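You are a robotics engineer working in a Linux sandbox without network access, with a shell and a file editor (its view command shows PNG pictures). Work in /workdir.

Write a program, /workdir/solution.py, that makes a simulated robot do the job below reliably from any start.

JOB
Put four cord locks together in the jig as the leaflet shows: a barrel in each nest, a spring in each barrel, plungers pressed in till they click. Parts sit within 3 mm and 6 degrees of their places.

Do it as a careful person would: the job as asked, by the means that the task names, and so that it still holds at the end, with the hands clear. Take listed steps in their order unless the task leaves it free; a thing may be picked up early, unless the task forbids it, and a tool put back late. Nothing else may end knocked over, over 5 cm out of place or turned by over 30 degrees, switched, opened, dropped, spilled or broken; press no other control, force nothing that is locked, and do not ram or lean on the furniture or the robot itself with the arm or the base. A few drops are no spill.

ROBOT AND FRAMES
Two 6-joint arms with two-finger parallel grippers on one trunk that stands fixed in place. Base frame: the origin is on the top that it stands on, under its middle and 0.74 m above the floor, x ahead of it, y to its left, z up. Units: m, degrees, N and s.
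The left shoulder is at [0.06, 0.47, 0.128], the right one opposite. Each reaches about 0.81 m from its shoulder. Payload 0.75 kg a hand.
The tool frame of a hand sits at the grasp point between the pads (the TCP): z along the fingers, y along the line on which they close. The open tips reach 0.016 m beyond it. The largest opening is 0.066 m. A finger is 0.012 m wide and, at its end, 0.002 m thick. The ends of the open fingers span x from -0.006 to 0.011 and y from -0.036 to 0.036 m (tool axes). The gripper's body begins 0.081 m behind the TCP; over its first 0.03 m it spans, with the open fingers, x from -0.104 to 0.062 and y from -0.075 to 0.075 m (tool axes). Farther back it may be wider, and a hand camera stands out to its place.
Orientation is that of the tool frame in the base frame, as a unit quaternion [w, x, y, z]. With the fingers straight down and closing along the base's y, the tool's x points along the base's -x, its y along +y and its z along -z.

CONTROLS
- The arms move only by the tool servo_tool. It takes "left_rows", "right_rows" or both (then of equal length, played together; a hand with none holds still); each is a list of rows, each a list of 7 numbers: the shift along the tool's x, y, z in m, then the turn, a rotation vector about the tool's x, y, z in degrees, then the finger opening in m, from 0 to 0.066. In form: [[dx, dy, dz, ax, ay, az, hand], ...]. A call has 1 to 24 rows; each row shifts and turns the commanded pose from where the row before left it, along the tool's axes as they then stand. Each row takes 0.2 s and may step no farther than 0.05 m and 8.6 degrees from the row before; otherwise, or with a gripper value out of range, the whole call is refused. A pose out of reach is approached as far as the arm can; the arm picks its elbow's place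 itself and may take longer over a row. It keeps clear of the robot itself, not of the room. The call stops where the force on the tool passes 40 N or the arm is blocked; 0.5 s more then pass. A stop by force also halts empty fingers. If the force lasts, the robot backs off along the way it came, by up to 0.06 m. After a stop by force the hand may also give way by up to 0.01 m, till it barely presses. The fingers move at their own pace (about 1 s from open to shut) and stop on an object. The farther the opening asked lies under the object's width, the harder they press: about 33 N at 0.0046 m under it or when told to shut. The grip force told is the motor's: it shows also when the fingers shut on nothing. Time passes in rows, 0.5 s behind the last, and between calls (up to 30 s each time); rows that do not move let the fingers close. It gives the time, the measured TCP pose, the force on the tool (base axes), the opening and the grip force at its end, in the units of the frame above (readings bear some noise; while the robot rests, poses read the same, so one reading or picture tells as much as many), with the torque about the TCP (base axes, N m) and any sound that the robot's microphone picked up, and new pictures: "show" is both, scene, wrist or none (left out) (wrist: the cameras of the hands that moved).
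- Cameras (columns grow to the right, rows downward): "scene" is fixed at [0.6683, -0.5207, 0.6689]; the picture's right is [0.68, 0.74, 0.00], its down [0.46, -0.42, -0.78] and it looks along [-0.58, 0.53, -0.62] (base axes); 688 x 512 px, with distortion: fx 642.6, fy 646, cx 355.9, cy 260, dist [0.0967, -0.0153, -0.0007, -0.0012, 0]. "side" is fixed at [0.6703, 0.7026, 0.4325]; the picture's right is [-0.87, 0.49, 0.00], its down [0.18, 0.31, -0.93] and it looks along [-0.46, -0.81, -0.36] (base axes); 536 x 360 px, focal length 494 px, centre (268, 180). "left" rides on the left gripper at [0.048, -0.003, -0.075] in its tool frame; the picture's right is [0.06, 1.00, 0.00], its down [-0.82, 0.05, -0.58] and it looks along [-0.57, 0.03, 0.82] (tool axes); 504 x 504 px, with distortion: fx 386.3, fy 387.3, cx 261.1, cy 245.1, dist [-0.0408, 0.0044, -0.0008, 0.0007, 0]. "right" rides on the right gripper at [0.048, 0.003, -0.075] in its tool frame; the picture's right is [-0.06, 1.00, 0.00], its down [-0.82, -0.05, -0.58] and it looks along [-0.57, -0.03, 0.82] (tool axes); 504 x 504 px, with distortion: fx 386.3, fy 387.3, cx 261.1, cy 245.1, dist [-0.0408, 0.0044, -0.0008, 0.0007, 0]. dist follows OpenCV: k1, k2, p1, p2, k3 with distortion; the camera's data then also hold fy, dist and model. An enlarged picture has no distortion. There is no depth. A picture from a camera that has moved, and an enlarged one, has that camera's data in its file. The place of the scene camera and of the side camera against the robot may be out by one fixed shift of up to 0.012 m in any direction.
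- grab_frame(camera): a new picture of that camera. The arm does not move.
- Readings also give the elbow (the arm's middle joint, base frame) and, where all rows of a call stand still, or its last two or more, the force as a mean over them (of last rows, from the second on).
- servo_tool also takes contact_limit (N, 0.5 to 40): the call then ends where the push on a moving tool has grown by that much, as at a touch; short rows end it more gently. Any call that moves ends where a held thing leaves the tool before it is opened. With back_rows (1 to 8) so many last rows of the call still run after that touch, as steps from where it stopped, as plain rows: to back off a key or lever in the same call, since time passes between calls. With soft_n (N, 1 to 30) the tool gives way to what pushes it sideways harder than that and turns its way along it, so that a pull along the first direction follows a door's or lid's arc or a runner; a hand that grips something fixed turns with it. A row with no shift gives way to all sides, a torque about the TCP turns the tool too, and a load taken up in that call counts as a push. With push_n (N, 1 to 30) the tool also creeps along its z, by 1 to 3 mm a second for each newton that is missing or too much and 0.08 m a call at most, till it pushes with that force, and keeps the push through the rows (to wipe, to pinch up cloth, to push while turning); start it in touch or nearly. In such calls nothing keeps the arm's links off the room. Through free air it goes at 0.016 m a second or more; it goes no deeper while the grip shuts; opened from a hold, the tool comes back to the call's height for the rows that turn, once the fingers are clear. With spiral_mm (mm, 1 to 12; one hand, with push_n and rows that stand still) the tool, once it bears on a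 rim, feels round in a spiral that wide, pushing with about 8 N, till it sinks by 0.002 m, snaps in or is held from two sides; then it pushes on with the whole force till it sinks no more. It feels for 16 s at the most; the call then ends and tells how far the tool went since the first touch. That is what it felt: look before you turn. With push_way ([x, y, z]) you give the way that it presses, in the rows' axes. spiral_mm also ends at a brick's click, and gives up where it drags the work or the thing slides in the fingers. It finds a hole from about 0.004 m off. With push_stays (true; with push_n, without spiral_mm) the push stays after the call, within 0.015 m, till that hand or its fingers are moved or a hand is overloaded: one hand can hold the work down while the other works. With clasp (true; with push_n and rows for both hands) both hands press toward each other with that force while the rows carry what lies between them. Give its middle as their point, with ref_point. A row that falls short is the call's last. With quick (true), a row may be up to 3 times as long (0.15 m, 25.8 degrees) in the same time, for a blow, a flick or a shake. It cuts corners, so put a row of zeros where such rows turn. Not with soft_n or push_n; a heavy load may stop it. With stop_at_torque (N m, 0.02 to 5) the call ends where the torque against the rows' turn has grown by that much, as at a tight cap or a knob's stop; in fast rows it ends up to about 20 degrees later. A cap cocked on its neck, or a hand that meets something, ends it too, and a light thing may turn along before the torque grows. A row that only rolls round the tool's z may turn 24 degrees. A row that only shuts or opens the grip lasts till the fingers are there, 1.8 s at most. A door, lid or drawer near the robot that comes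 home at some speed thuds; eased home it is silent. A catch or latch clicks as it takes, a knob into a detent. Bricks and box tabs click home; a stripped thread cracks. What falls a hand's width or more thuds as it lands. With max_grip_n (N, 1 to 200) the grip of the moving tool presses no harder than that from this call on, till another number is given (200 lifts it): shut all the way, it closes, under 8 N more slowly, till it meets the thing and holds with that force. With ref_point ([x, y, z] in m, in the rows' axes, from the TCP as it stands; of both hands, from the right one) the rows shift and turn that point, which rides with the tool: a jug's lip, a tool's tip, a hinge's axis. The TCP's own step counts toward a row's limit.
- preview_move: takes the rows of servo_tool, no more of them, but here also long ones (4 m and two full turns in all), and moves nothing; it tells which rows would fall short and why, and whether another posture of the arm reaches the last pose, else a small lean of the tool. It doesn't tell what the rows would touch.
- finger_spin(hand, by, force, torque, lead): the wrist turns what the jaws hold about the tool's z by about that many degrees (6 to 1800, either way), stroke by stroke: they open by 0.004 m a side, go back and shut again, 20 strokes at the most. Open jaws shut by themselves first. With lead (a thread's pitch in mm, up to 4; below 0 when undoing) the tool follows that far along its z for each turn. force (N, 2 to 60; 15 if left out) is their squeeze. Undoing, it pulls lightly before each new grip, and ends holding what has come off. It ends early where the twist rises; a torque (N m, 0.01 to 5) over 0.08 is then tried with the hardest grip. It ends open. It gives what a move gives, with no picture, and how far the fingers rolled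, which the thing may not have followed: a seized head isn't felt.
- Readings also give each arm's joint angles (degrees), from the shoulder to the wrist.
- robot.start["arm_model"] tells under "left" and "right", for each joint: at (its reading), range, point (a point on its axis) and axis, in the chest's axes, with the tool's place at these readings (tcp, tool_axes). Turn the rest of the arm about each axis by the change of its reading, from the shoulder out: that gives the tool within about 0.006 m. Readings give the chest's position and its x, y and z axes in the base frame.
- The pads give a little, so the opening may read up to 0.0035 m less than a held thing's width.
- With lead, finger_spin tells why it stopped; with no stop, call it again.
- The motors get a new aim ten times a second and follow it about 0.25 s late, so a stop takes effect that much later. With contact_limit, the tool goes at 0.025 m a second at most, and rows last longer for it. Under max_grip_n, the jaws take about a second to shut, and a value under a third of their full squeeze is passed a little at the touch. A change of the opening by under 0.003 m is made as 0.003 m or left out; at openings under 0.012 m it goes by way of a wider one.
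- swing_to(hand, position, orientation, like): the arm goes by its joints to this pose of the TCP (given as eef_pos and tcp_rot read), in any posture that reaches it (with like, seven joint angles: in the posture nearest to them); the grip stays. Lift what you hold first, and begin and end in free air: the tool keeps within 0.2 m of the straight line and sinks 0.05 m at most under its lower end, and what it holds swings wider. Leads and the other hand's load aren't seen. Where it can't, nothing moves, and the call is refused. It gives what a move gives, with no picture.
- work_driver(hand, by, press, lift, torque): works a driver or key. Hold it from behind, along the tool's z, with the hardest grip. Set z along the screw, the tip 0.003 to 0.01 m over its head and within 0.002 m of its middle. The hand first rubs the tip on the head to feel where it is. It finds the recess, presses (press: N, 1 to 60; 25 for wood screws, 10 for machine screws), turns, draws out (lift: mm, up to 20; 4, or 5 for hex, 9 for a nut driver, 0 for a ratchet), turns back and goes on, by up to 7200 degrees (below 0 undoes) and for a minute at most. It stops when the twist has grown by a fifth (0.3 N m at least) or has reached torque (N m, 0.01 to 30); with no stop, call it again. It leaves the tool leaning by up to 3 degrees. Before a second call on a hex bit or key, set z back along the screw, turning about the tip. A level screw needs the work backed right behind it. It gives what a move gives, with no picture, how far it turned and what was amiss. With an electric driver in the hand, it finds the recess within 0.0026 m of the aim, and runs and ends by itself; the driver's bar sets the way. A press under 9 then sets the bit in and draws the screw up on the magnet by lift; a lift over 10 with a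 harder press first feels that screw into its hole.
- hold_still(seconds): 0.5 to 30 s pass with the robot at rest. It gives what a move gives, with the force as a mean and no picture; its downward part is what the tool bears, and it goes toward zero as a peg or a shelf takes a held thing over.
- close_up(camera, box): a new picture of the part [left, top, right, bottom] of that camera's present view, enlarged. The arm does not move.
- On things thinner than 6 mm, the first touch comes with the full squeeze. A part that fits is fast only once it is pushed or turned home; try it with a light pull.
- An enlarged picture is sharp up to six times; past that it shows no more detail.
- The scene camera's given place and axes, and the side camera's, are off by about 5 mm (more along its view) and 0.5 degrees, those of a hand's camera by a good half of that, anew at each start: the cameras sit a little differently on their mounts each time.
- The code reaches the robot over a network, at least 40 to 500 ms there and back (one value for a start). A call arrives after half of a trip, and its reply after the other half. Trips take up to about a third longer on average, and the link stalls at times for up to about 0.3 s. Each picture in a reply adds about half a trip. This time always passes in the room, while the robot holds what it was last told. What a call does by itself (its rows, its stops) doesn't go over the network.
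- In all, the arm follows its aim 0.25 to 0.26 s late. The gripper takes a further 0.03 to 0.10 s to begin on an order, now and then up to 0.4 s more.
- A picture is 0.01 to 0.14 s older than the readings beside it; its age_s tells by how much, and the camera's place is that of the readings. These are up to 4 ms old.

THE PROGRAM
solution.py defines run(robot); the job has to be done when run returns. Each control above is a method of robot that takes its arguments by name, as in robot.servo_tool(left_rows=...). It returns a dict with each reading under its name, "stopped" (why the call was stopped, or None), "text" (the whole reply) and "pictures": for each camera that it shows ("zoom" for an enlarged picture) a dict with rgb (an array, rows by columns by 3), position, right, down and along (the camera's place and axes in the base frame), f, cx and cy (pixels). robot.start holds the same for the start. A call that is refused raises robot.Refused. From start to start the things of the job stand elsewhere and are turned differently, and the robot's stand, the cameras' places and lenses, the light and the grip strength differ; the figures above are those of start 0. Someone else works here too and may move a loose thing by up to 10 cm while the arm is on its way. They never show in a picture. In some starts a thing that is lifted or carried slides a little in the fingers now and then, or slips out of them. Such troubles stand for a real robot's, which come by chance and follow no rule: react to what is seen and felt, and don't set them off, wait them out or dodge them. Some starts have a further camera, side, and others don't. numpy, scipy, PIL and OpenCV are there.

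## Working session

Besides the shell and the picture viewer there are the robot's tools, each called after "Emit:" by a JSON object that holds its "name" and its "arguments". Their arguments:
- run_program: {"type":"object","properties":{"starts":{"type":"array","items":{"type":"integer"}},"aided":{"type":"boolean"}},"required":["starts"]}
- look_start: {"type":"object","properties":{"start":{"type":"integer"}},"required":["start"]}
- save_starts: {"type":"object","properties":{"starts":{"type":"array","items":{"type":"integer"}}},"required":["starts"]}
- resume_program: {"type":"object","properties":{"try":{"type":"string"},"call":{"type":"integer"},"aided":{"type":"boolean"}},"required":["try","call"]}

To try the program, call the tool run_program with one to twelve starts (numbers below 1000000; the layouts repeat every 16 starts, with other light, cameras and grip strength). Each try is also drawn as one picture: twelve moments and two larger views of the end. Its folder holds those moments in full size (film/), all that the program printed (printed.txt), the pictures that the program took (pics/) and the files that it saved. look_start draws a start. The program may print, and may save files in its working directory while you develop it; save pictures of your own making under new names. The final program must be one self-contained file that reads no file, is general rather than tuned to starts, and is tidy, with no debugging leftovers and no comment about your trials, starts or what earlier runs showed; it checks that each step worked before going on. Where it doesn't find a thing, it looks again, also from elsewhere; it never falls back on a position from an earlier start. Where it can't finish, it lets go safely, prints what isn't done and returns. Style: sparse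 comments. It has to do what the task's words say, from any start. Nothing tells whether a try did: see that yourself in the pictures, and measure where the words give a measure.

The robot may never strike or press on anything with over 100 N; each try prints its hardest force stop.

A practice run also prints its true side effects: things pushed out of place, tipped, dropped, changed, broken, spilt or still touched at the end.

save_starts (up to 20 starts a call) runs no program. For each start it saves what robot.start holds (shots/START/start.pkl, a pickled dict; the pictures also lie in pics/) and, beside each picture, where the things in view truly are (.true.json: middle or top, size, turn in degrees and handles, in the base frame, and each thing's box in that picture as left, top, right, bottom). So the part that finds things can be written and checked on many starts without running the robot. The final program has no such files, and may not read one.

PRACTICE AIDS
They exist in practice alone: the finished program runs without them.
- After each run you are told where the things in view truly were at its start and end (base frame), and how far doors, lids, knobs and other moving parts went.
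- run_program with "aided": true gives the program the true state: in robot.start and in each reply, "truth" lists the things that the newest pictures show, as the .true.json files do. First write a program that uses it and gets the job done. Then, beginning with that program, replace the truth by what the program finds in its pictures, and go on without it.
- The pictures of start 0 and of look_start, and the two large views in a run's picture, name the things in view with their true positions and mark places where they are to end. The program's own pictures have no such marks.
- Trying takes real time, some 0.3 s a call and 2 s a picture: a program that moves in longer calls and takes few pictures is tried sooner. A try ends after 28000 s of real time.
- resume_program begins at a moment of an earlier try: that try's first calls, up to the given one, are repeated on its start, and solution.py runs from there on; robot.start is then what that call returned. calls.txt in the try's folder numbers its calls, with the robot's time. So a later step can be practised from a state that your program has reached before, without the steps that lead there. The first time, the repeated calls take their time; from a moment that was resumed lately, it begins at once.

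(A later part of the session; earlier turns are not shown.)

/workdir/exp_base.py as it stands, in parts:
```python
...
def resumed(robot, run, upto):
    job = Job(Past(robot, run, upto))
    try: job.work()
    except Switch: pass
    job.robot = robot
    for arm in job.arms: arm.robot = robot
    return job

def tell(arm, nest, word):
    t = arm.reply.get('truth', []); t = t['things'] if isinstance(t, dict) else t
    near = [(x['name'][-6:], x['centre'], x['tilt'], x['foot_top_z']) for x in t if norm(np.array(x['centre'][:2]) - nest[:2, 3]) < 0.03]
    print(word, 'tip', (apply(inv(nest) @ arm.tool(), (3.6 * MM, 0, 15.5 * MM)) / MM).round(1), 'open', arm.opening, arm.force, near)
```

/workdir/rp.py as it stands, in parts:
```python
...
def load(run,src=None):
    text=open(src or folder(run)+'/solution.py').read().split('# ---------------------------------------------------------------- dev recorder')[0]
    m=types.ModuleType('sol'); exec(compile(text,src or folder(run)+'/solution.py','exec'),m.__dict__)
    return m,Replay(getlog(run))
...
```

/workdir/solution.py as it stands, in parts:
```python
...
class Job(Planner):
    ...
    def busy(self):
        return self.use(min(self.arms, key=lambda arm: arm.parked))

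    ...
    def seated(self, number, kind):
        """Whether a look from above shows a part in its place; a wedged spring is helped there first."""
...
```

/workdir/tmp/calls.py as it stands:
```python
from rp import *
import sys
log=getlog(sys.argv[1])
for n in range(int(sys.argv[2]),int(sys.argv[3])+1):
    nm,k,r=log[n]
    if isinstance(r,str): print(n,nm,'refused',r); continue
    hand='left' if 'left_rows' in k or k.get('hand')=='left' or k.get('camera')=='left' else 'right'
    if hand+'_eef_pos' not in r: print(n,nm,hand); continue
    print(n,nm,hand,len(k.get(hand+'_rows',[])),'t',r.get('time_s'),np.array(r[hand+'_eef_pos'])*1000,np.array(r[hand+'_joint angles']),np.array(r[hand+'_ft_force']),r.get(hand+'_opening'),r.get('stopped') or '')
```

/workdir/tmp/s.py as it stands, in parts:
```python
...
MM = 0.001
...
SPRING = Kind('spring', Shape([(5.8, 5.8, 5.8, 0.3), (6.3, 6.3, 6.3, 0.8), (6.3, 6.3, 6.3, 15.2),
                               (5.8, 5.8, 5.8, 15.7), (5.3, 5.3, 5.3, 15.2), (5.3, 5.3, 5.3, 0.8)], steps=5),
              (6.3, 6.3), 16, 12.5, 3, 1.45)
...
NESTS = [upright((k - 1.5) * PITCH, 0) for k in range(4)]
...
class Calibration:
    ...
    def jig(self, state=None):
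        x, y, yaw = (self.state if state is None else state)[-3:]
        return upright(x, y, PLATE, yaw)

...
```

```bash
cd /workdir && cat src/e_arm.py; echo -------; cat rec.py; echo -----; cat rp.py; echo ----; diff -r src_v027 src | head -250
```

```text
# ---------------------------------------------------------------- arms

class Trouble(Exception):
    """A step did not go as planned."""


class Barred(Trouble):
    """The robot would not go that way."""


class Calibration:
    """Kalman filter for what parts each arm's readings from the truth, and for the jig's place."""
    ARM = np.r_[np.full(6, 2 * DEG), 3 * DEG, 3 * DEG, DEG, DEG, spread_of(1.5, 0.3)]

    def __init__(self):
        self.state = np.zeros(2 * len(self.ARM) + 3)
        self.cov = np.diag(np.r_[self.ARM, self.ARM, 0.3, 0.3, 1] ** 2)

    def jig(self, state=None):
        x, y, yaw = (self.state if state is None else state)[-3:]
        return upright(x, y, PLATE, yaw)

    def guesses(self, count):
        return np.random.default_rng(0).multivariate_normal(self.state, self.cov, count)

    def update(self, residual, noise):
        state = self.state
        for _ in range(3):
            miss = residual(state)
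            J = np.array([residual(state + step) - miss for step in np.eye(len(state)) * 1e-6]).T / 1e-6
            miss = miss + J @ (self.state - state)
            weight = np.linalg.inv(J @ self.cov @ J.T + noise)
            gain = self.cov @ J.T @ weight
            state = self.state - gain @ miss
        if miss @ weight @ miss > 40:
            return False
        cov = self.cov - gain @ J @ self.cov
        self.state, self.cov = state, (cov + cov.T) / 2
        return True


class Friction:
    """How far each joint's command has to lead the joint, by posture and by the way it moves; learnt on the go."""
    SCALE = np.array([0.15, 0.6, 0.4, 0.1, 0.25, 0.2])[:, None, None] * DEG

    def __init__(self):
        self.weights = np.array([(0, 0, 0.2, 0), (-1, -1.6, 1.1, 0.45), (-0.2, 0, 0.5, 0), (0, 0, 0.1, 0),
                                 (0, 0, 0.35, 0), (0, 0, 0.25, 0)]) * DEG
        self.cov = np.eye(4) * self.SCALE ** 2

    @staticmethod
    def terms(q, way):
        out = np.full(6, np.sin(q[1]) - 0.5)
        return np.c_[np.ones(6), out, way, way * out]

    def lead(self, q, way):
        return (self.weights * self.terms(q, way)).sum(1)

    def learn(self, q, way, lead):
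        for joint in np.flatnonzero(way):
            terms, scale = self.terms(q, way)[joint], self.SCALE[joint, 0, 0]
            cov = self.cov[joint] + np.diag([1, 0, 1, 0]) * (0.06 * scale) ** 2
            gain = cov @ terms / (terms @ cov @ terms + (0.12 * scale) ** 2)
            self.weights[joint] += gain * (lead[joint] - self.weights[joint] @ terms)
            self.cov[joint] = cov - np.outer(gain, terms @ cov)


class Arm:
    """One arm. Poses and joints given to it are true ones; it turns them into what the motors should read."""
    STILL = np.array([0.03, 0.03, 0.04, 0.1, 0.08, 0.15]) * DEG
    SOFT = np.array([1, 1, 1, 4, 4, 4])
    PACE = np.array([4, 4, 5, 7, 7, 7.5]) * DEG

    def __init__(self, robot, name, calibration):
        self.robot, self.name, self.calibration = robot, name, calibration
        self.side = 1 if name == 'left' else -1
        self.terms = slice(0, 16) if name == 'left' else slice(16, 32)
        self.chain = Chain(robot.start['arm_model'][name], np.array(robot.start['chest position']))
        self.friction = Friction()
        self.clicks, self.barred, self.astray, self.way_out = 0, [], False, None
        self.take(robot.start)
        self.command = self.chain.forward(self.read)
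        self.mount = inv(self.command) @ View(robot.start['pictures'][name]).pose
        self.mount_known, self.sightings = False, 0
        self.grip = WIDE
        self.load, self.hold, self.width, self.parked = None, None, None, False

    def take(self, reply):
        w, x, y, z = reply[self.name + '_tcp_rot']
        self.read = self.chain.inverse(pose(reply[self.name + '_eef_pos'], Rotation.from_quat([x, y, z, w]).as_matrix()))
        self.opening, self.force = reply[self.name + '_opening'], np.array(reply[self.name + '_ft_force'])
        self.reply = reply
        self.clicks += bool(re.search(r'heard:.*(snap|click)', reply.get('text', '')))

    def bend(self, q, state=None):
        """What each joint truly stands at beyond its reading: an offset and a sag under load."""
        terms = (self.calibration.state if state is None else state)[self.terms]
        _, lean, elbow, roll, pitch, _ = np.asarray(q).T
        fore = self.chain.fore * np.sin(lean + elbow)
        loads = (0 * lean, self.chain.upper * np.sin(lean) + fore - 0.4, fore - 0.29, np.sin(roll) * np.sin(pitch),
                 np.sin(lean + elbow + pitch), 0 * lean)
        return terms[:6] + np.r_[0, terms[6:10], 0] * np.transpose(loads)

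    @property
    def q(self):
        return self.read + self.bend(self.read)

    def tool(self, state=None, read=None):
        terms = (self.calibration.state if state is None else state)[self.terms]
        read = self.read if read is None else read
        return self.chain.forward(read + self.bend(read, state)) @ untwist(terms[10:])

    def joints(self, T):
        return self.chain.inverse(T @ inv(untwist(self.calibration.state[self.terms][10:])))

    def reading(self, q):
        return q - self.bend(q - self.bend(q - self.bend(q)))

    def swing(self, q):
        """Goes to a nearby pose by an absolute order, after which the commanded pose is known again."""
        read = self.reading(q)
        goal = self.chain.forward(read + self.friction.lead(read, np.zeros(6)))
        try:
            self.take(self.robot.swing_to(hand=self.name, position=goal[:3, 3].tolist(), orientation=np.roll(
                Rotation.from_matrix(goal[:3, :3]).as_quat(), 1).tolist(), like=self.reply[self.name + '_joint angles']))
        except self.robot.Refused as refusal:
            raise Trouble(str(refusal)) from None
        self.command, self.astray = goal, False
        self.check()

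    def check(self):
        cut_short = 'out of reach' in self.reply['text']
        if cut_short or self.reply['stopped']:
            self.command, self.astray = self.chain.forward(self.read), True
            if cut_short or 'blocked' in self.reply['stopped']:
                self.barred.append(self.q)
            raise Trouble(self.reply['stopped'] or 'the %s hand fell short' % self.name)

    def drive(self, aims):
        rows, poses = [], [self.command]
        for goal in self.chain.forward(aims):
            start, step = poses[-1], twist(inv(poses[-1]) @ goal)
            count = int(max(norm(step[:3]) / 0.047, norm(step[3:]) / (8.3 * DEG))) + 1
            for k in range(count):
                # The robot rounds each row, so the commanded pose is kept up with rounded steps.
                step = twist(inv(poses[-1]) @ between(start, goal, (k + 1) / count))
                shift, angles = step[:3].round(4), (step[3:] / DEG).round(2)
                poses.append(poses[-1] @ pose(shift, turn(angles * DEG)))
                rows.append([*shift.tolist(), *angles.tolist(), float(self.grip)])
        for first in range(0, len(rows), 24):
            order = {self.name + '_rows': rows[first:first + 24]}
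            short = len(rows) > 4 and re.search(r'fall short: rows? (\d+)', self.robot.preview_move(**order)['text'])
            if short:
                read = self.chain.inverse(poses[first + int(short[1])])
                self.barred.append(read + self.bend(read))
                raise Barred('the %s hand would fall short' % self.name)
            self.take(self.robot.servo_tool(**order))
            self.command = poses[min(first + 24, len(rows))]
            self.check()

    def follow(self, path, free=True):
        """Runs through joint positions, leading each joint by its friction, and then takes the lead off."""
        anchor, way, aims = self.read, np.zeros(6), []
        for read in map(self.reading, path):
            moving = np.abs(read - anchor) > self.STILL
            way, anchor = np.where(moving, np.sign(read - anchor), way), np.where(moving, read, anchor)
            if not aims:
                aims.append(self.read + self.friction.lead(self.read, way))
            aims.append(read + self.friction.lead(read, way))
        self.drive(aims + [aims[-1]] * 2 + [read + self.friction.lead(read, np.zeros(6))])
        if np.abs(read - self.read).max() > 4 * DEG:
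            self.astray = True
            raise Trouble('the %s arm is not where it was sent' % self.name)
        if free:
            self.friction.learn(read, way, aims[-1] - self.read)

    def travel(self, corners):
        corners = np.array([self.q, *corners])
        marks = np.r_[0, np.cumsum(np.abs(np.diff(corners, axis=0) / self.PACE).max(1) + 1e-6)]
        steps = np.r_[0.3, 0.7, np.ones(max(int(marks[-1]) - 1, 0)), 0.7, 0.3]
        at = np.cumsum(steps) / steps.sum() * marks[-1]
        self.follow(np.array([np.interp(at, marks, joint) for joint in corners.T]).T)

    def line(self, T, step=8 * MM, free=True):
        start = self.tool()
        gap = twist(inv(start) @ T)
        count = int(max(norm(gap[:3]), norm(gap[3:]) * 0.1) / step) + 1
        self.follow([self.joints(between(start, T, (k + 1) / count)) for k in range(count)], free)

    def lower(self, T, way=UP, touch=0.0, step=2.5 * MM, give=7 * MM):
        """Comes down to a pose from the given direction, in steps that each make up for the last one's error.
        Nearer than `touch`, what a step falls short by turns into a push, until that reaches `give` or a click
        is heard. Returns the distance that is left."""
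        def joints(distance):
            return self.joints(shifted(T, way * distance))

        def remaining():
            return (self.tool() - T)[:3, 3] @ way

        if self.way_out is None:
            self.way_out = self.tool()
        left, clicks, owed = remaining(), self.clicks, 0.0
        ahead, course = max(left - step, 0), joints(0) - self.q
        # A joint that is ahead waits for the others: to turn back it would have to cross its whole friction.
        steady = np.sign(course) * (np.abs(course) > 0.5 * DEG)

        def onward(moves):
            return np.where(moves * steady < 0, 0, moves)

        moves = onward(joints(ahead) - self.q)
        ways = np.where(steady, steady, np.sign(moves) * (np.abs(moves) > self.STILL))
        aim = self.read + moves + self.friction.lead(self.read, ways)
        levers = (self.chain.forward(self.q + np.eye(6) * 1e-4) - self.chain.forward(self.q))[:, :3, 3] @ way / 1e-4
        push = -levers * self.SOFT / (levers ** 2 @ self.SOFT)
        for _ in range(int((left + give) / step) + 12):
            self.drive([aim] * 2)
            was, left = left, remaining()
            short, before = left - ahead, ahead
            owed = 0 if left < touch <= was else max(owed + short, 0)
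            note('   lower', round(left / MM, 1), round(owed / MM, 1), (self.tool() - shifted(T, way * left))[:2, 3] / MM, norm(rotvec(inv(T) @ self.tool())) / DEG, self.force)
            stuck = short > step / 2 and (owed > give if left < touch else owed > 20 * MM or norm(self.force) > 24)
            if left < 0.7 * MM or stuck or self.clicks > clicks or self.force[2] > 34:
                break
            ahead = max(min(left - step, ahead), 0)
            if left < touch and short > 0:
                aim = aim + joints(ahead) - joints(before) + push * short + 0.7 * (joints(left) - self.q)
            else:
                aim = aim + onward(joints(ahead) - self.q)
        return left

    def relax(self):
        self.drive([self.read + self.friction.lead(self.read, np.zeros(6))] * 2)

    def centre(self, T, way):
        """Corrects the pose until it is close to T along one direction and not much under it."""
        for _ in range(6):
            miss = (self.tool() - T)[:3, 3]
            note('   centre', miss @ way / MM, miss[2] / MM)
            if abs(miss @ way) < 0.9 * MM and miss[2] > -2.2 * MM:
                return
            self.line(shifted(T, -0.3 * way * (miss @ way)), free=False)

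    def back_out(self):
        """Returns to where the last descent began."""
        if self.way_out is not None:
            self.line(self.way_out, free=False)
            self.way_out = None

    def set_fingers(self, opening):
        self.grip = opening
        self.drive([self.chain.inverse(self.command)] * 2)

    def look(self):
        view = View(self.robot.grab_frame(camera=self.name)['pictures'][self.name])
        if not self.mount_known:
            self.find_fingers(view)
        view.pose = self.tool() @ self.mount
        view.mask_fingers(inv(self.mount), self.opening)
        return view

    def find_fingers(self, view):
        """The fingertips in the picture tell how the camera sits on the hand."""
        group, given = [(Wire(finger_lines(self.opening)), np.eye(4))], inv(self.mount)
        seeds = [shifted(given, given[:3, 3] * farther) for farther in np.linspace(-0.14, 0.14, 15)]
        fit = search(view, group, seeds, spread_of(3, 0.3), radius=35, prior=given)
        if fit and fit.support > 0.75:
            self.mount, self.mount_known = inv(fit.T), True
-------


# ---------------------------------------------------------------- dev recorder (not in the final file)
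import pickle, traceback
_run = run
class _Rec:
    def __init__(s, robot):
        s._r = robot; s.Refused = robot.Refused; s.start = robot.start; s.log = [('start', {}, s._strip(robot.start))]
    def _strip(s, r):
        r = dict(r); r['pictures'] = {k: {a: (cv2.imencode('.png', np.asarray(b))[1] if a == 'rgb' else b) for a, b in p.items()} for k, p in r.get('pictures', {}).items()}
        return r
    def __getattr__(s, name):
        def call(**k):
            try: r = getattr(s._r, name)(**k)
            except s.Refused as e:
                s.log.append((name, k, str(e))); raise
            s.log.append((name, k, s._strip(r))); return r
        return call
def run(robot):
    r = _Rec(robot)
    try: _run(r)
    except Exception: print(traceback.format_exc()[-1500:])
    finally: pickle.dump(r.log, open('log.pkl', 'wb'))
-----
"""replay: ns,robot=load(run[,src]); then hook and ns['run'](robot)"""
import pickle,cv2,numpy as np,sys,glob,types,time
from mont import mont
np.set_printoptions(precision=2,suppress=True,linewidth=220)
class Refused(Exception): pass
class End(BaseException): pass
def unpack(r):
    r=dict(r); r['pictures']={k:{a:(cv2.imdecode(b,1) if a=='rgb' else b) for a,b in p.items()} for k,p in r.get('pictures',{}).items()}; return r
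def folder(run): return sorted(glob.glob(f'/workdir/runs/{run}*'),key=len)[0]
def getlog(run): return pickle.load(open(folder(run)+'/log.pkl','rb'))
class Replay:
    Refused=Refused
    def __init__(s,log,strict=True): s.log=log; s.n=0; s.start=unpack(log[0][2]); s.last=s.start; s.strict=strict; s.truth=things(s.start)
    def __getattr__(s,name):
        def call(**k):
            s.n+=1
            if s.n>=len(s.log): raise End('log ends')
            n,kk,r=s.log[s.n]
            if n!=name: raise End(f'diverged at {s.n}: {name} vs {n}')
            if isinstance(r,str): raise Refused(r)
            s.last=unpack(r); return s.last
        return call
def things(r):
    t=r.get('truth',[]); return t['things'] if isinstance(t,dict) else t
def load(run,src=None):
    text=open(src or folder(run)+'/solution.py').read().split('# ---------------------------------------------------------------- dev recorder')[0]
    m=types.ModuleType('sol'); exec(compile(text,src or folder(run)+'/solution.py','exec'),m.__dict__)
    return m,Replay(getlog(run))
def hook(owner,name,after=None,before=None):
    f=getattr(owner,name)
    def g(*a,**k):
        if before: before(*a,**k)
        r=f(*a,**k)
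        if after: after(r,*a,**k)
        return r
    setattr(owner,name,g)
def play(m,robot):
    try: m.run(robot)
    except (End,m.Trouble) as e: print("END",e)
def draw(m,view,items,scale=1,box=None,label='',gamma=0.8):
    im=cv2.resize((255*(view.rgb[...,::-1]/255.)**gamma).astype(np.uint8),None,fx=scale,fy=scale,interpolation=cv2.INTER_CUBIC)
    allp=[]
    for it in items:
        o=m.Outline(view,it[0],it[1],it[2] if len(it)>2 else (),spacing=3)
        px=o.pixels(it[1]); allp.append(px)
        for u,v in (px+0.5)*scale-0.5: cv2.circle(im,(int(u*16),int(v*16)),10,it[3] if len(it)>3 else (0,0,255),-1,cv2.LINE_AA,4)
    if box=='auto':
        p=np.concatenate(allp); c=(p.min(0)+p.max(0))/2; h=(p.max(0)-p.min(0)).max()/2+15
        box=[max(0,c[0]-h),max(0,c[1]-h),c[0]+h,c[1]+h]
    if box is not None: im=im[int(box[1]*scale):int(box[3]*scale),int(box[0]*scale):int(box[2]*scale)].copy()
    for k,l in enumerate(str(label).split('\n')):
        cv2.putText(im,l,(5,18+18*k),0,0.55,(0,0,0),3);cv2.putText(im,l,(5,18+18*k),0,0.55,(0,255,255),1)
    return im
def scatter(x,y,bad,title='',size=420):
    im=np.full((size,size,3),255,np.uint8); x,y=np.array(x,float),np.array(y,float)
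    u=30+(x-x.min())/np.ptp(x)*(size-45); v=size-25-(y-y.min())/np.ptp(y)*(size-50)
    for a,b,c in zip(u,v,bad): cv2.circle(im,(int(a),int(b)),2,(0,0,255) if c else (0,160,0),-1)
    cv2.putText(im,'%s x %.0f..%.0f y %.0f..%.0f'%(title,x.min(),x.max(),y.min(),y.max()),(5,14),0,0.45,(0,0,0)); return im
----
diff -r src_v027/b_shape.py src/b_shape.py
128c128
< PAD = np.array([3, 0, 13]) * MM
---
> PAD, TIP = np.array([(3, 0, 13), (3.6, 0, 15.5)]) * MM
diff -r src_v027/e_arm.py src/e_arm.py
235a236,244
>     def centre(self, T, way):
>         """Corrects the pose until it is close to T along one direction and not much under it."""
>         for _ in range(6):
>             miss = (self.tool() - T)[:3, 3]
>             note('   centre', miss @ way / MM, miss[2] / MM)
>             if abs(miss @ way) < 0.9 * MM and miss[2] > -2.2 * MM:
>                 return
>             self.line(shifted(T, -0.3 * way * (miss @ way)), free=False)
> 
diff -r src_v027/h_job.py src/h_job.py
23a24,44
> def coil(view, nest, place):
>     """How clearly a picture shows the top turn of a spring at a place in a nest, as a bright ring."""
>     ring, top = about('z', np.arange(40) * 9 * DEG)[:, :, 0] * MM, UP * (SPRING.height - 1.3 * MM)
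>     points = apply(place, top + 5.6 * ring)
>     ring = ring[~BARREL.shape.hides(points, inv(nest)[:3, 3]) & view.sees(view.project(apply(nest, points)))]
>     if len(ring) < 16:
>         return 0
>     centres = top + np.array([(x, y, 0) for x in range(-6, 7) for y in range(-6, 7)]) * MM / 3
>     inner, wire, outer = (sample(view.tone, view.project(apply(nest @ place, (centres[:, None] + radius * ring).reshape(-1, 3)))
>                                  .reshape(len(centres), -1, 2)).mean(2) for radius in (4.7, 5.6, 6.5))
>     return np.median(wire - (inner + outer) / 2, axis=1).max()
> 
> 
> def wedged(view, nest):
>     """To which side along the jig (1, -1 or 0) a spring leans that has caught on the ledge beside its pocket."""
>     clear = {side: coil(view, nest, pose(UP * 24 * MM, about('y', side * 28 * DEG)) @ pose(-SPRING.middle)) for side in (1, -1)}
>     side = max(clear, key=clear.get)
>     note('   wedge', side, clear[side])
>     return side * (clear[side] > max(0.18, 1.3 * coil(view, nest, pose(UP * SPRING.seat))))
> 
> 
27,37c48,49
<         # Deep in the barrel its top turn shows as a bright ring.
<         ring, top = about('z', np.arange(40) * 9 * DEG)[:, :, 0] * MM, UP * (kind.seat + kind.height - 1.3 * MM)
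<         coil = top + 5.6 * ring
<         ring = ring[~BARREL.shape.hides(coil, inv(nest)[:3, 3]) & view.sees(view.project(apply(nest, coil)))]
<         if len(ring) < 16:
<             return False
<         centres = top + np.array([(x, y, 0) for x in range(-6, 7) for y in range(-6, 7)]) * MM / 3
<         inner, wire, outer = (sample(view.tone, view.project(apply(nest, (centres[:, None] + radius * ring).reshape(-1, 3)))
<                                      .reshape(len(centres), -1, 2)).mean(2) for radius in (4.7, 5.6, 6.5))
<         note('   ring', len(ring), float(np.median(wire - (inner + outer) / 2, axis=1).max()))
<         return np.median(wire - (inner + outer) / 2, axis=1).max() > 0.115
---
>         note('   ring', coil(view, nest, pose(UP * kind.seat)))
>         return coil(view, nest, pose(UP * kind.seat)) > 0.115
diff -r src_v027/i_work.py src/i_work.py
213d212
<         arm.relax()
233a233
>         arm.relax()
277a278,280
>         arm.relax()
>         if kind is SPRING:
>             arm.centre(at(release), nest[:3, 0])
287,292c290,294
<     def press(self, arm, number):
<         """Presses a plunger with the shut fingertips."""
<         tip = pose((3.6 * MM, 0, 15.5 * MM))
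<         options = np.array([pose(UP * PLUNGER.height, about('z', heading * DEG) @ DOWN @ about('y', tilt * DEG)) @ inv(tip)
<                             for heading in (0, 90) for tilt in (0, 10, -10, 20, -20)])
<         spins, costs = self.to_nest(arm, PLUNGER, options, 0, number)
---
>     def point_at(self, arm, number, headings):
>         """Brings the shut fingertips over a nest. Returns the tool's pose that would put them on the nest's floor."""
>         options = np.array([pose(rotation=about('z', heading * DEG) @ DOWN @ about('y', tilt * DEG)) @ pose(-TIP)
>                             for heading in headings for tilt in (0, 10, -10, 20, -20)])
>         spins, costs = self.to_nest(arm, PLUNGER, shifted(options, UP * PLUNGER.height), 0, number)
294c296
<         nest, tool = self.calibration.jig() @ NESTS[number], spins[spin] @ options[option]
---
>         tool = spins[spin] @ options[option]
296,298c298,305
<         self.go(arm, arm.joints(shifted(nest @ tool, UP * (PLUNGER.seat + 30 * MM))))
<         tool = shifted(self.see_nest(arm, self.look(arm), number) @ tool, UP * PLUNGER.seat)
<         arm.way_out = shifted(tool, UP * 30 * MM)
---
>         self.go(arm, arm.joints(shifted(self.calibration.jig() @ NESTS[number] @ tool, UP * 77 * MM)))
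>         tool = self.see_nest(arm, self.look(arm), number) @ tool
>         arm.way_out = shifted(tool, UP * 77 * MM)
>         return tool
> 
>     def press(self, arm, number):
>         """Presses a plunger with the shut fingertips."""
>         tool = shifted(self.point_at(arm, number, (0, 90)), UP * (PLUNGER.seat + PLUNGER.height))
303a311,320
>     def stroke(self, arm, number, side):
>         """Strokes the top of a wedged spring toward its foot, which lets it drop in."""
>         tool, way = shifted(self.point_at(arm, number, (90,)), UP * (BARREL.height + MM)), side * self.calibration.jig()[:3, 0]
>         arm.line(shifted(tool, (4.5 * way + 12 * UP) * MM))
>         arm.lower(shifted(tool, 4.5 * way * MM), touch=3 * MM, give=2 * MM)
>         for along in np.arange(3, -10, -1.5) * MM:
>             arm.line(shifted(tool, along * way), free=False)
>         arm.line(shifted(arm.tool(), UP * 12 * MM), free=False)
>         arm.back_out()
> 
305c322
<         """Whether a look from above shows a part in its place."""
---
>         """Whether a look from above shows a part in its place; a wedged spring is helped there first."""
312c329,332
<             if fit and shows(view, fit.T @ NESTS[number], kind):
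---
>             side = fit and kind is SPRING and wedged(view, fit.T @ NESTS[number])
>             if side:
>                 self.stroke(arm, number, side)
>             elif fit and shows(view, fit.T @ NESTS[number], kind):
313a334,335
>         if side:
>             raise Trouble('the spring is wedged in nest %d' % (number + 1))
383,384c405,409
<             return self.set_down(arm, number)
<         self.insert(arm, number, spins[costs.argmin()])
---
>             self.set_down(arm, number)
>             if self.misses > 3:
>                 self.confirm(number)
>         else:
>             self.insert(arm, number, spins[costs.argmin()])
388a414,415
>             if len(kinds) < KINDS.index(kind):
>                 return
```

```bash
cd /workdir && cat > exp2.py <<'EOF'


def run(robot):
    import traceback
    here = robot.start['time_s']
    for name, upto in (('027_start38', 284), ('027_start1033', 398)):
        log = pickle.load(open('/workdir/runs/%s/log.pkl' % name, 'rb'))
        if abs(log[0][2]['chest position'][2] - robot.start['chest position'][2]) < 1 and name.endswith(WHICH): break
    del log
    job = resumed(robot, name, upto)
    g = globals()
    g['TIP'] = np.array((3.6, 0, 15.5)) * MM
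    for f in ('e_arm', 'h_job', 'i_work'):
        exec(open('/workdir/src/%s.py' % f).read(), g)
    job.__class__ = g['Job']
    for arm in job.arms: arm.__class__ = g['Arm']
    print([[k.name for k in kinds] for kinds in job.filled], [(a.name, a.parked, a.load) for a in job.arms])
    arm = job.busy()
    try:
        for number in range(4):
            if SPRING in job.filled[number]:
                nest = job.calibration.jig() @ NESTS[number]
                tell(arm, nest, 'before %d' % number)
                print('seated', number, job.seated(number, SPRING))
                tell(arm, nest, 'after %d' % number)
    except Exception:
        print(traceback.format_exc()[-1200:])
EOF
(cat src_v027/[a-z]_*.py exp_base.py; echo "WHICH='38'"; cat exp2.py) > solution.py; python3 -m py_compile solution.py; ls runs | tail -20; python3 tmp/calls.py 027_start1033 390 402 2>/dev/null | cut -c1-200 || true
```

```text
023_start40
023_start41
023_start42
023_start43
023_start44
027_start1000
027_start1004
027_start1018
027_start1023
027_start1025
027_start1030
027_start1033
027_start1050
027_start1052
027_start38
028_start38
029_start1009
029_start1023
029_start1033
029_start38
390 servo_tool left 2 t 471.1 [116.5 118.8  63.4] [  74.     9.8    0.   111.4   13.7   63.3 -126.2] [-0.2 -0.7  5.1] 0.011 
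391 servo_tool left 2 t 472.1 [116.7 119.6  63.1] [  74.     9.8    0.   111.4   13.5   63.5 -126.2] [ 0.  -1.2 -1.9] 0.011 
392 servo_tool left 2 t 473.3 [116.6 119.6  63.2] [  74.     9.8    0.   111.4   13.5   63.5 -126.2] [ 0.7 -3.2 -3.2] 0.0251 
393 servo_tool left 2 t 474.6 [116.6 119.6  63.3] [  74.     9.8    0.   111.4   13.6   63.5 -126.2] [ 0.5 -2.9 -1.9] 0.0 
394 preview_move left
395 servo_tool left 8 t 476.8 [116.8 117.   88.2] [  74.2    7.6    0.   108.9   12.9   67.6 -124.9] [-0.6 -1.7 -1. ] 0.0 
396 preview_move left
397 servo_tool left 9 t 479.2 [ 86.  124.4  83.4] [  84.9    2.6    0.   115.7    1.5   59.1 -109.7] [ 0.4 -4.6  1.3] 0.0 
398 grab_frame left
399 preview_move left
400 servo_tool left 24 t 485.9 [347.2 304.9 274.8] [ 28.8  -8.1   0.   90.4   1.7  92.8 -24.1] [ 2.6 -0.6 -8. ] 0.0 
401 preview_move left
402 servo_tool left 11 t 488.7 [366.1 435.7 320.7] [  5.5  -8.8   0.   82.1   1.4 104.5   5.3] [-0.3 -0.8 -4.3] 0.0 
```

Emit:
{"name": "resume_program", "arguments": {"try": "027_start38", "call": 284, "aided": true}}

```text
start 38: the program ran to its end; ended at 457 s after 42 calls; force stops 0; side effects: none; picture: runs/030_start38/film.png
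truly, at the start (base frame, m): cord lock barrel middle [0.259, -0.132, 0.016], turned 118.0 degrees; steel spring middle [0.1, -0.271, 0.008], turned 127.0 degrees; cord lock barrel middle [0.307, -0.151, 0.016], turned 134.0 degrees; steel spring middle [0.205, -0.062, 0.008], turned 82.0 degrees; cord lock barrel middle [0.246, -0.226, 0.016], turned 96.0 degrees; steel spring middle [-0.032, -0.167, 0.008], turned 106.0 degrees; cord lock barrel middle [0.134, -0.201, 0.016], turned 93.0 degrees; steel spring middle [0.066, -0.239, 0.008], turned 55.0 degrees; cord lock plunger middle [0.248, 0.205, 0.014], turned 118.0 degrees; cord lock plunger middle [0.036, 0.233, 0.014], turned 82.0 degrees; cord lock plunger middle [0.162, 0.203, 0.014], turned 68.0 degrees; cord lock plunger middle [0.168, 0.295, 0.014], turned 123.0 degrees
truly, at the end (base frame, m): cord lock barrel middle [0.126, 0.094, 0.026], turned 90.0 degrees; steel spring middle [0.1, -0.271, 0.008], turned 127.0 degrees; cord lock barrel middle [0.126, -0.074, 0.026], turned -90.0 degrees; steel spring middle [0.126, 0.095, 0.021], turned 158.0 degrees; cord lock barrel middle [0.126, 0.038, 0.026], turned 90.0 degrees; steel spring middle [-0.032, -0.167, 0.008], turned 106.0 degrees; cord lock barrel middle [0.126, -0.018, 0.026], turned 91.0 degrees; steel spring middle [0.066, -0.239, 0.008], turned 55.0 degrees; cord lock plunger middle [0.248, 0.205, 0.014], turned 118.0 degrees; cord lock plunger middle [0.036, 0.233, 0.014], turned 82.0 degrees; cord lock plunger middle [0.162, 0.203, 0.014], turned 68.0 degrees; cord lock plunger middle [0.168, 0.295, 0.014], turned 123.0 degrees; leaflet middle [-0.207, -0.007, 0.133], turned 94.0 degrees
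[['barrel'], ['barrel'], ['barrel'], ['barrel', 'spring']] [('left', False, None), ('right', True, None)]
before 3 tip [  2.4 -24.5  58.4] open 0.0 [-0.7  0.4 -1.4] [('barrel', [0.126, 0.094, 0.026], 0, [0.01, 0.042]), ('spring', [0.125, 0.094, 0.034], 28, [0.023, 0.044])]
seated 3 True
after 3 tip [-21.6  -2.1  77.3] open 0.0 [ 0.4  0.5 -0.8] [('barrel', [0.126, 0.094, 0.026], 0, [0.01, 0.042]), ('spring', [0.126, 0.095, 0.021], 0, [0.013, 0.029])]
```

```bash
cd /workdir; (cat src_v027/[a-z]_*.py exp_base.py; echo "WHICH='1033'"; cat exp2.py) > solution.py; python3 -m py_compile solution.py; cat runs/030_start38/notes.txt | tail -30 | cut -c1-150
```

```text
   lower 27.3 0.4 [-0.4  -0.85] 0.5024 [ 1.2 -3.9  4.2]
   lower 21.7 0.0 [-0.38  0.85] 0.453 [-2.8 11.2  1.4]
   lower 20.1 2.4 [-0.3  -1.15] 0.5625 [ 1.2 -6.3  4.6]
   lower 17.2 3.5 [-0.3   0.05] 0.3427 [ 2.3 -3.7  5. ]
   lower 10.7 1.0 [-0.71  1.87] 0.5274 [ 1.1 -4.6  5.4]
   lower 5.4 0.0 [-1.39  0.41] 0.3299 [ 0.9 -2.6  4.7]
   lower 1.3 0.0 [-1.81  1.38] 0.5267 [-2.1  3.2  4.1]
   lower -1.1 0.0 [-0.72 -1.  ] 0.3216 [0.3 0.2 3.4]
grip spring left 0.0112 0.0126 8.3118 [ 0.7   0.81 -1.21 -0.17  0.27  0.04]
   load 0.5426 0.7183 [-0.01 -0.19 -1.59 -0.19 -0.41 -0.  ]
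   lower 16.4 0.6 [ 0.42 -0.4 ] 0.308 [-0.2 -0.3  5. ]
   lower 15.0 1.7 [-0.17 -0.31] 0.2515 [ 1.  -2.6  5.9]
   lower 12.2 1.4 [-0.06 -0.04] 0.151 [ 0.4 -2.8  5.9]
   lower 9.2 1.0 [-0.17 -0.06] 0.2657 [ 0.9 -2.8  6.6]
   lower 6.4 0.7 [0.13 0.12] 0.2651 [ 0.3 -3.1  5.1]
   lower 4.7 0.0 [ 0.11 -0.39] 0.4126 [-0.4 -2.5  4.9]
   lower 1.9 0.0 [0.02 0.59] 0.3667 [-0.4 -1.9  4.2]
   lower -0.9 0.0 [-0.43  1.05] 0.3855 [0.4 2.3 2.3]
insert spring left 3 26.0443 26.9844 1.5599 8.3115 96.9951
   ring 40 0.1401
fill spring 2 [1.58 1.39 2.72]
   wedge -1 0.8838239
   lower 11.9 0.4 [-1.44 -0.68] 0.0899 [ 1.5 -3.   5.9]
   lower 8.4 0.0 [-1.25 -0.01] 0.0923 [-0.1 -2.   4.5]
   lower 5.8 0.0 [ 1.22 -0.32] 0.1883 [ 0.2 -1.   5.3]
   lower 2.9 0.0 [1.21 0.85] 0.0972 [ 0.6 -2.3  5. ]
   lower 0.8 0.4 [-0.24  0.23] 0.1969 [ 2.2 -4.   5.8]
   lower -0.1 0.3 [-0.34  0.12] 0.1967 [-0.5 -3.2  5.5]
   wedge 1 0.35052943
   ring 0.7282188
```

Emit:
{"name": "resume_program", "arguments": {"try": "027_start1033", "call": 398, "aided": true}}

```text
start 1033: the program ran to its end; ended at 621 s after 121 calls; force stops 0; side effects: none; picture: runs/031_start1033/film.png
truly, at the start (base frame, m): cord lock barrel middle [0.124, 0.342, 0.016], turned -75.0 degrees; steel spring middle [0.097, 0.279, 0.008], turned -114.0 degrees; cord lock barrel middle [-0.023, 0.133, 0.016], turned -82.0 degrees; steel spring middle [0.261, 0.195, 0.008], turned -126.0 degrees; cord lock barrel middle [-0.001, 0.204, 0.016], turned -69.0 degrees; steel spring middle [0.263, 0.303, 0.008], turned -53.0 degrees; cord lock barrel middle [0.028, 0.114, 0.016], turned -50.0 degrees; steel spring middle [0.207, 0.105, 0.008], turned -77.0 degrees; cord lock plunger middle [0.193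, -0.171, 0.014], turned -69.0 degrees; cord lock plunger middle [0.078, -0.235, 0.014], turned -114.0 degrees; cord lock plunger middle [0.022, -0.116, 0.014], turned -104.0 degrees; cord lock plunger middle [0.154, -0.266, 0.014], turned -63.0 degrees; shock cord reel middle [0.5, -0.43, 0.043], turned 30.0 degrees; shock cord reel middle [0.52, -0.31, 0.043], turned 154.0 degrees
truly, at the end (base frame, m): cord lock barrel middle [0.124, 0.124, 0.026], turned -90.0 degrees; steel spring middle [0.124, 0.124, 0.033], turned -41.0 degrees; cord lock barrel middle [0.124, 0.068, 0.026], turned -90.0 degrees; cord lock barrel middle [0.124, -0.044, 0.026], turned 90.0 degrees; steel spring middle [0.124, 0.068, 0.021], turned 17.0 degrees; cord lock barrel middle [0.124, 0.012, 0.026], turned -90.0 degrees; cord lock plunger middle [0.193, -0.171, 0.014], turned -69.0 degrees; cord lock plunger middle [0.078, -0.235, 0.014], turned -114.0 degrees; cord lock plunger middle [0.022, -0.116, 0.014], turned -104.0 degrees; cord lock plunger middle [0.154, -0.266, 0.014], turned -63.0 degrees; shock cord reel middle [0.5, -0.43, 0.043], turned 30.0 degrees; shock cord reel middle [0.52, -0.31, 0.043], turned 154.0 degrees; leaflet middle [0.454, 0.037, 0.133], turned -96.0 degrees
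[['barrel', 'spring'], ['barrel', 'spring'], ['barrel', 'spring'], ['barrel', 'spring']] [('left', False, None), ('right', True, None)]
before 0 tip [173.5  25.6  56.1] open 0.0 [ 0.4 -4.6  1.3] [('barrel', [0.124, -0.044, 0.026], 0, [0.01, 0.042]), ('spring', [0.124, -0.044, 0.021], 0, [0.013, 0.029])]
seated 0 True
after 0 tip [ 1.7 14.4 60.7] open 0.0 [ 0.4 -2.3 -0.7] [('barrel', [0.124, -0.044, 0.026], 0, [0.01, 0.042]), ('spring', [0.124, -0.044, 0.021], 0, [0.013, 0.029])]
before 1 tip [-53.9  14.5  60.7] open 0.0 [ 0.4 -2.3 -0.7] [('spring', [0.123, 0.012, 0.021], 0, [0.013, 0.029]), ('barrel', [0.124, 0.012, 0.026], 0, [0.01, 0.042])]
seated 1 True
after 1 tip [ 2.4 14.8 57.9] open 0.0 [  2.8 -12.5  -1.1] [('spring', [0.123, 0.012, 0.021], 0, [0.013, 0.029]), ('barrel', [0.124, 0.012, 0.026], 0, [0.01, 0.042])]
before 2 tip [-53.4  14.7  57.9] open 0.0 [  2.8 -12.5  -1.1] [('barrel', [0.124, 0.068, 0.026], 0, [0.01, 0.042]), ('spring', [0.124, 0.068, 0.021], 0, [0.013, 0.029])]
seated 2 True
after 2 tip [ 4.8 24.6 55.2] open 0.0 [ 1.5 -3.5 -1.1] [('barrel', [0.124, 0.068, 0.026], 0, [0.01, 0.042]), ('spring', [0.124, 0.068, 0.021], 0, [0.013, 0.029])]
before 3 tip [-51.3  24.6  55.2] open 0.0 [ 1.5 -3.5 -1.1] [('barrel', [0.124, 0.124, 0.026], 0, [0.01, 0.042]), ('spring', [0.125, 0.124, 0.034], 28, [0.023, 0.045])]
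seated 3 False
after 3 tip [ 6.6 23.1 74.3] open 0.0 [-0.5  5.1 -2.9] [('barrel', [0.124, 0.124, 0.026], 0, [0.01, 0.042]), ('spring', [0.124, 0.124, 0.033], 29, [0.022, 0.045])]
```

```bash
cd /workdir; ls runs/031_start1033 runs/031_start1033/pics | head -40; tail -45 runs/031_start1033/notes.txt | cut -c1-150; tail -125 runs/031_start1033/calls.txt | cut -c1-140 | tail -95
```

```text
runs/031_start1033:
calls.txt
film
film.png
notes.txt
pics
printed.txt
solution.py

runs/031_start1033/pics:
441_left.json
441_left.png
445_left.json
445_left.png
448_left.json
448_left.png
451_left.json
451_left.png
454_left.json
454_left.png
458_left.json
458_left.png
491_left.json
491_left.png
495_left.json
495_left.png
529_left.json
529_left.png
534_left.json
534_left.png
566_left.json
566_left.png
   lower 22.1 0.3 [-0.2  -0.18] 0.4029 [ 0.3 -1.1  6.6]
   lower 17.5 0.0 [-0.15  0.76] 0.2334 [ 0.9 -2.3  6.1]
   lower 14.8 1.3 [ 0.21 -0.65] 0.3915 [-1.1 -1.9  5.5]
   lower 10.5 1.1 [-0.05  0.21] 0.5052 [-0.3 -1.9  7.2]
   lower 6.0 0.6 [1.41 0.04] 0.4018 [-1.  -0.4  5.9]
   lower 1.8 0.3 [1.   0.65] 0.2116 [-0.9 -2.4  5.5]
   lower 0.8 1.1 [ 0.72 -0.22] 0.1695 [0.2 0.  6.3]
   lower -1.0 0.0 [ 1.04 -0.3 ] 0.769 [ 1.2 -2.6  5.4]
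grip spring left 0.011 0.0126 16.147 [ 0.53  1.08 -0.94 -0.06 -0.08  0.7 ]
   load 0.583 0.761 [ 0.   -0.05  0.29  0.09 -3.    0.01]
   lower 13.8 0.0 [-0.1  0.6] 0.1565 [ 0.  -0.5  4.5]
   lower 11.9 0.6 [0.1  0.19] 0.2402 [ 1.5 -0.8  5.9]
   lower 9.3 0.5 [-0.25 -0.6 ] 0.2803 [ 0.5 -1.2  5.7]
   lower 7.0 0.0 [-0.11  0.3 ] 0.2794 [ 0.5 -2.1  6.2]
   lower 4.5 0.0 [0.22 0.48] 0.4424 [ 1.4 -2.2  5.9]
   lower 0.7 0.0 [-0.2   1.31] 0.2172 [-0.1 -1.9  5.9]
   lower -0.0 0.0 [-0.28  1.52] 0.3731 [-0.2 -0.7  5.1]
insert spring left 3 25.1022 25.1246 2.4776 12.8276 99.9632
   ring 40 0.1421
fill plunger 3 [6.33 6.18 6.36 6.24]
   wedge -1 0.18517733
   ring 0.37773752
   wedge -1 0.1995498
   ring 0.29531646
   wedge 1 0.03501916
   ring 0.4279362
   wedge -1 0.51373696
   lower 9.8 0.0 [0.02 0.75] 0.1488 [ 0.7 -0.4  5.5]
   lower 6.5 0.0 [-0.    0.26] 0.234 [-0.5 -0.4  5.2]
   lower 4.1 0.1 [ 0.17 -0.23] 0.2315 [-0.7  0.2  5.4]
   lower 2.1 0.0 [ 0.22 -0.84] 0.2646 [-0.1 -1.5  6. ]
   lower -0.2 0.0 [ 0.2  -0.22] 0.4253 [ 0.2 -0.3  5.3]
   wedge -1 0.3980664
   lower 12.2 1.4 [-0.24 -0.91] 0.1916 [-0.2 -2.6  6.7]
   lower 8.2 0.0 [0.49 0.3 ] 0.4768 [ 0.  -3.   5.4]
   lower 6.1 0.5 [0.62 0.21] 0.3352 [ 0.  -1.6  5.7]
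   lower 3.9 0.7 [-0.05 -0.37] 0.1883 [ 0.4 -1.3  6.2]
   lower 1.0 0.0 [0.02 0.64] 0.1902 [-0.4 -2.1  5.8]
   lower -0.5 0.0 [0.22 0.92] 0.5231 [ 1.4 -2.2  5.4]
   wedge -1 0.39510536
   lower 9.2 0.0 [-1.04  0.57] 0.168 [ 1.8 -0.3  6.2]
   lower 7.6 0.9 [-0.95  0.28] 0.2662 [-0.7 -1.8  6.4]
   lower 4.7 0.4 [-0.32 -0.63] 0.2413 [-0.7 -2.6  6.5]
   lower 2.6 0.0 [ 0.33 -0.12] 0.2438 [-0.2 -1.8  6.2]
   lower -0.3 0.0 [1.46 0.78] 0.4841 [ 1.4 -0.3  5.6]
425 534.0 s servo_tool
426 534.0 s preview_move
427 535.6 s servo_tool
428 535.6 s preview_move
429 537.2 s servo_tool
430 537.3 s preview_move
431 538.8 s servo_tool
432 538.9 s preview_move
433 540.4 s servo_tool
434 540.5 s preview_move
435 542.0 s servo_tool
436 542.1 s preview_move
437 543.6 s servo_tool
438 543.7 s preview_move
439 545.3 s servo_tool
440 545.3 s preview_move
441 547.1 s servo_tool
442 547.1 s preview_move
443 549.5 s servo_tool
444 549.5 s preview_move
445 553.5 s servo_tool
446 553.6 s grab_frame
447 554.6 s servo_tool
448 554.7 s preview_move
449 558.7 s servo_tool
450 558.7 s grab_frame
451 559.3 s preview_move
452 561.7 s servo_tool
453 562.6 s servo_tool
454 563.6 s servo_tool
455 564.5 s servo_tool
456 565.5 s servo_tool
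457 566.4 s servo_tool
458 567.4 s servo_tool
459 567.5 s preview_move
460 569.0 s servo_tool
461 569.1 s preview_move
462 570.6 s servo_tool
463 570.7 s preview_move
464 572.2 s servo_tool
465 572.3 s preview_move
466 573.9 s servo_tool
467 574.2 s preview_move
468 575.7 s servo_tool
469 575.8 s preview_move
470 577.4 s servo_tool
471 577.4 s preview_move
472 579.0 s servo_tool
473 579.0 s preview_move
474 580.6 s servo_tool
475 580.6 s preview_move
476 582.2 s servo_tool
477 582.2 s preview_move
478 584.0 s servo_tool
479 584.1 s preview_move
480 586.4 s servo_tool
481 586.5 s preview_move
482 588.8 s servo_tool
483 588.9 s grab_frame
484 590.0 s servo_tool
485 590.0 s preview_move
486 592.4 s servo_tool
487 592.5 s grab_frame
488 592.6 s preview_move
489 595.0 s servo_tool
490 596.0 s servo_tool
491 596.9 s servo_tool
492 597.9 s servo_tool
493 598.8 s servo_tool
494 599.8 s servo_tool
495 599.9 s preview_move
496 601.4 s servo_tool
497 601.5 s preview_move
498 603.0 s servo_tool
499 603.1 s preview_move
500 604.6 s servo_tool
501 604.7 s preview_move
502 606.2 s servo_tool
503 606.3 s preview_move
504 607.9 s servo_tool
505 607.9 s preview_move
506 609.5 s servo_tool
507 609.5 s preview_move
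508 611.1 s servo_tool
509 611.1 s preview_move
510 612.7 s servo_tool
511 612.7 s preview_move
512 614.3 s servo_tool
513 614.4 s preview_move
514 616.1 s servo_tool
515 616.2 s preview_move
516 618.5 s servo_tool
517 618.6 s preview_move
518 620.8 s servo_tool
519 620.8 s grab_frame
```

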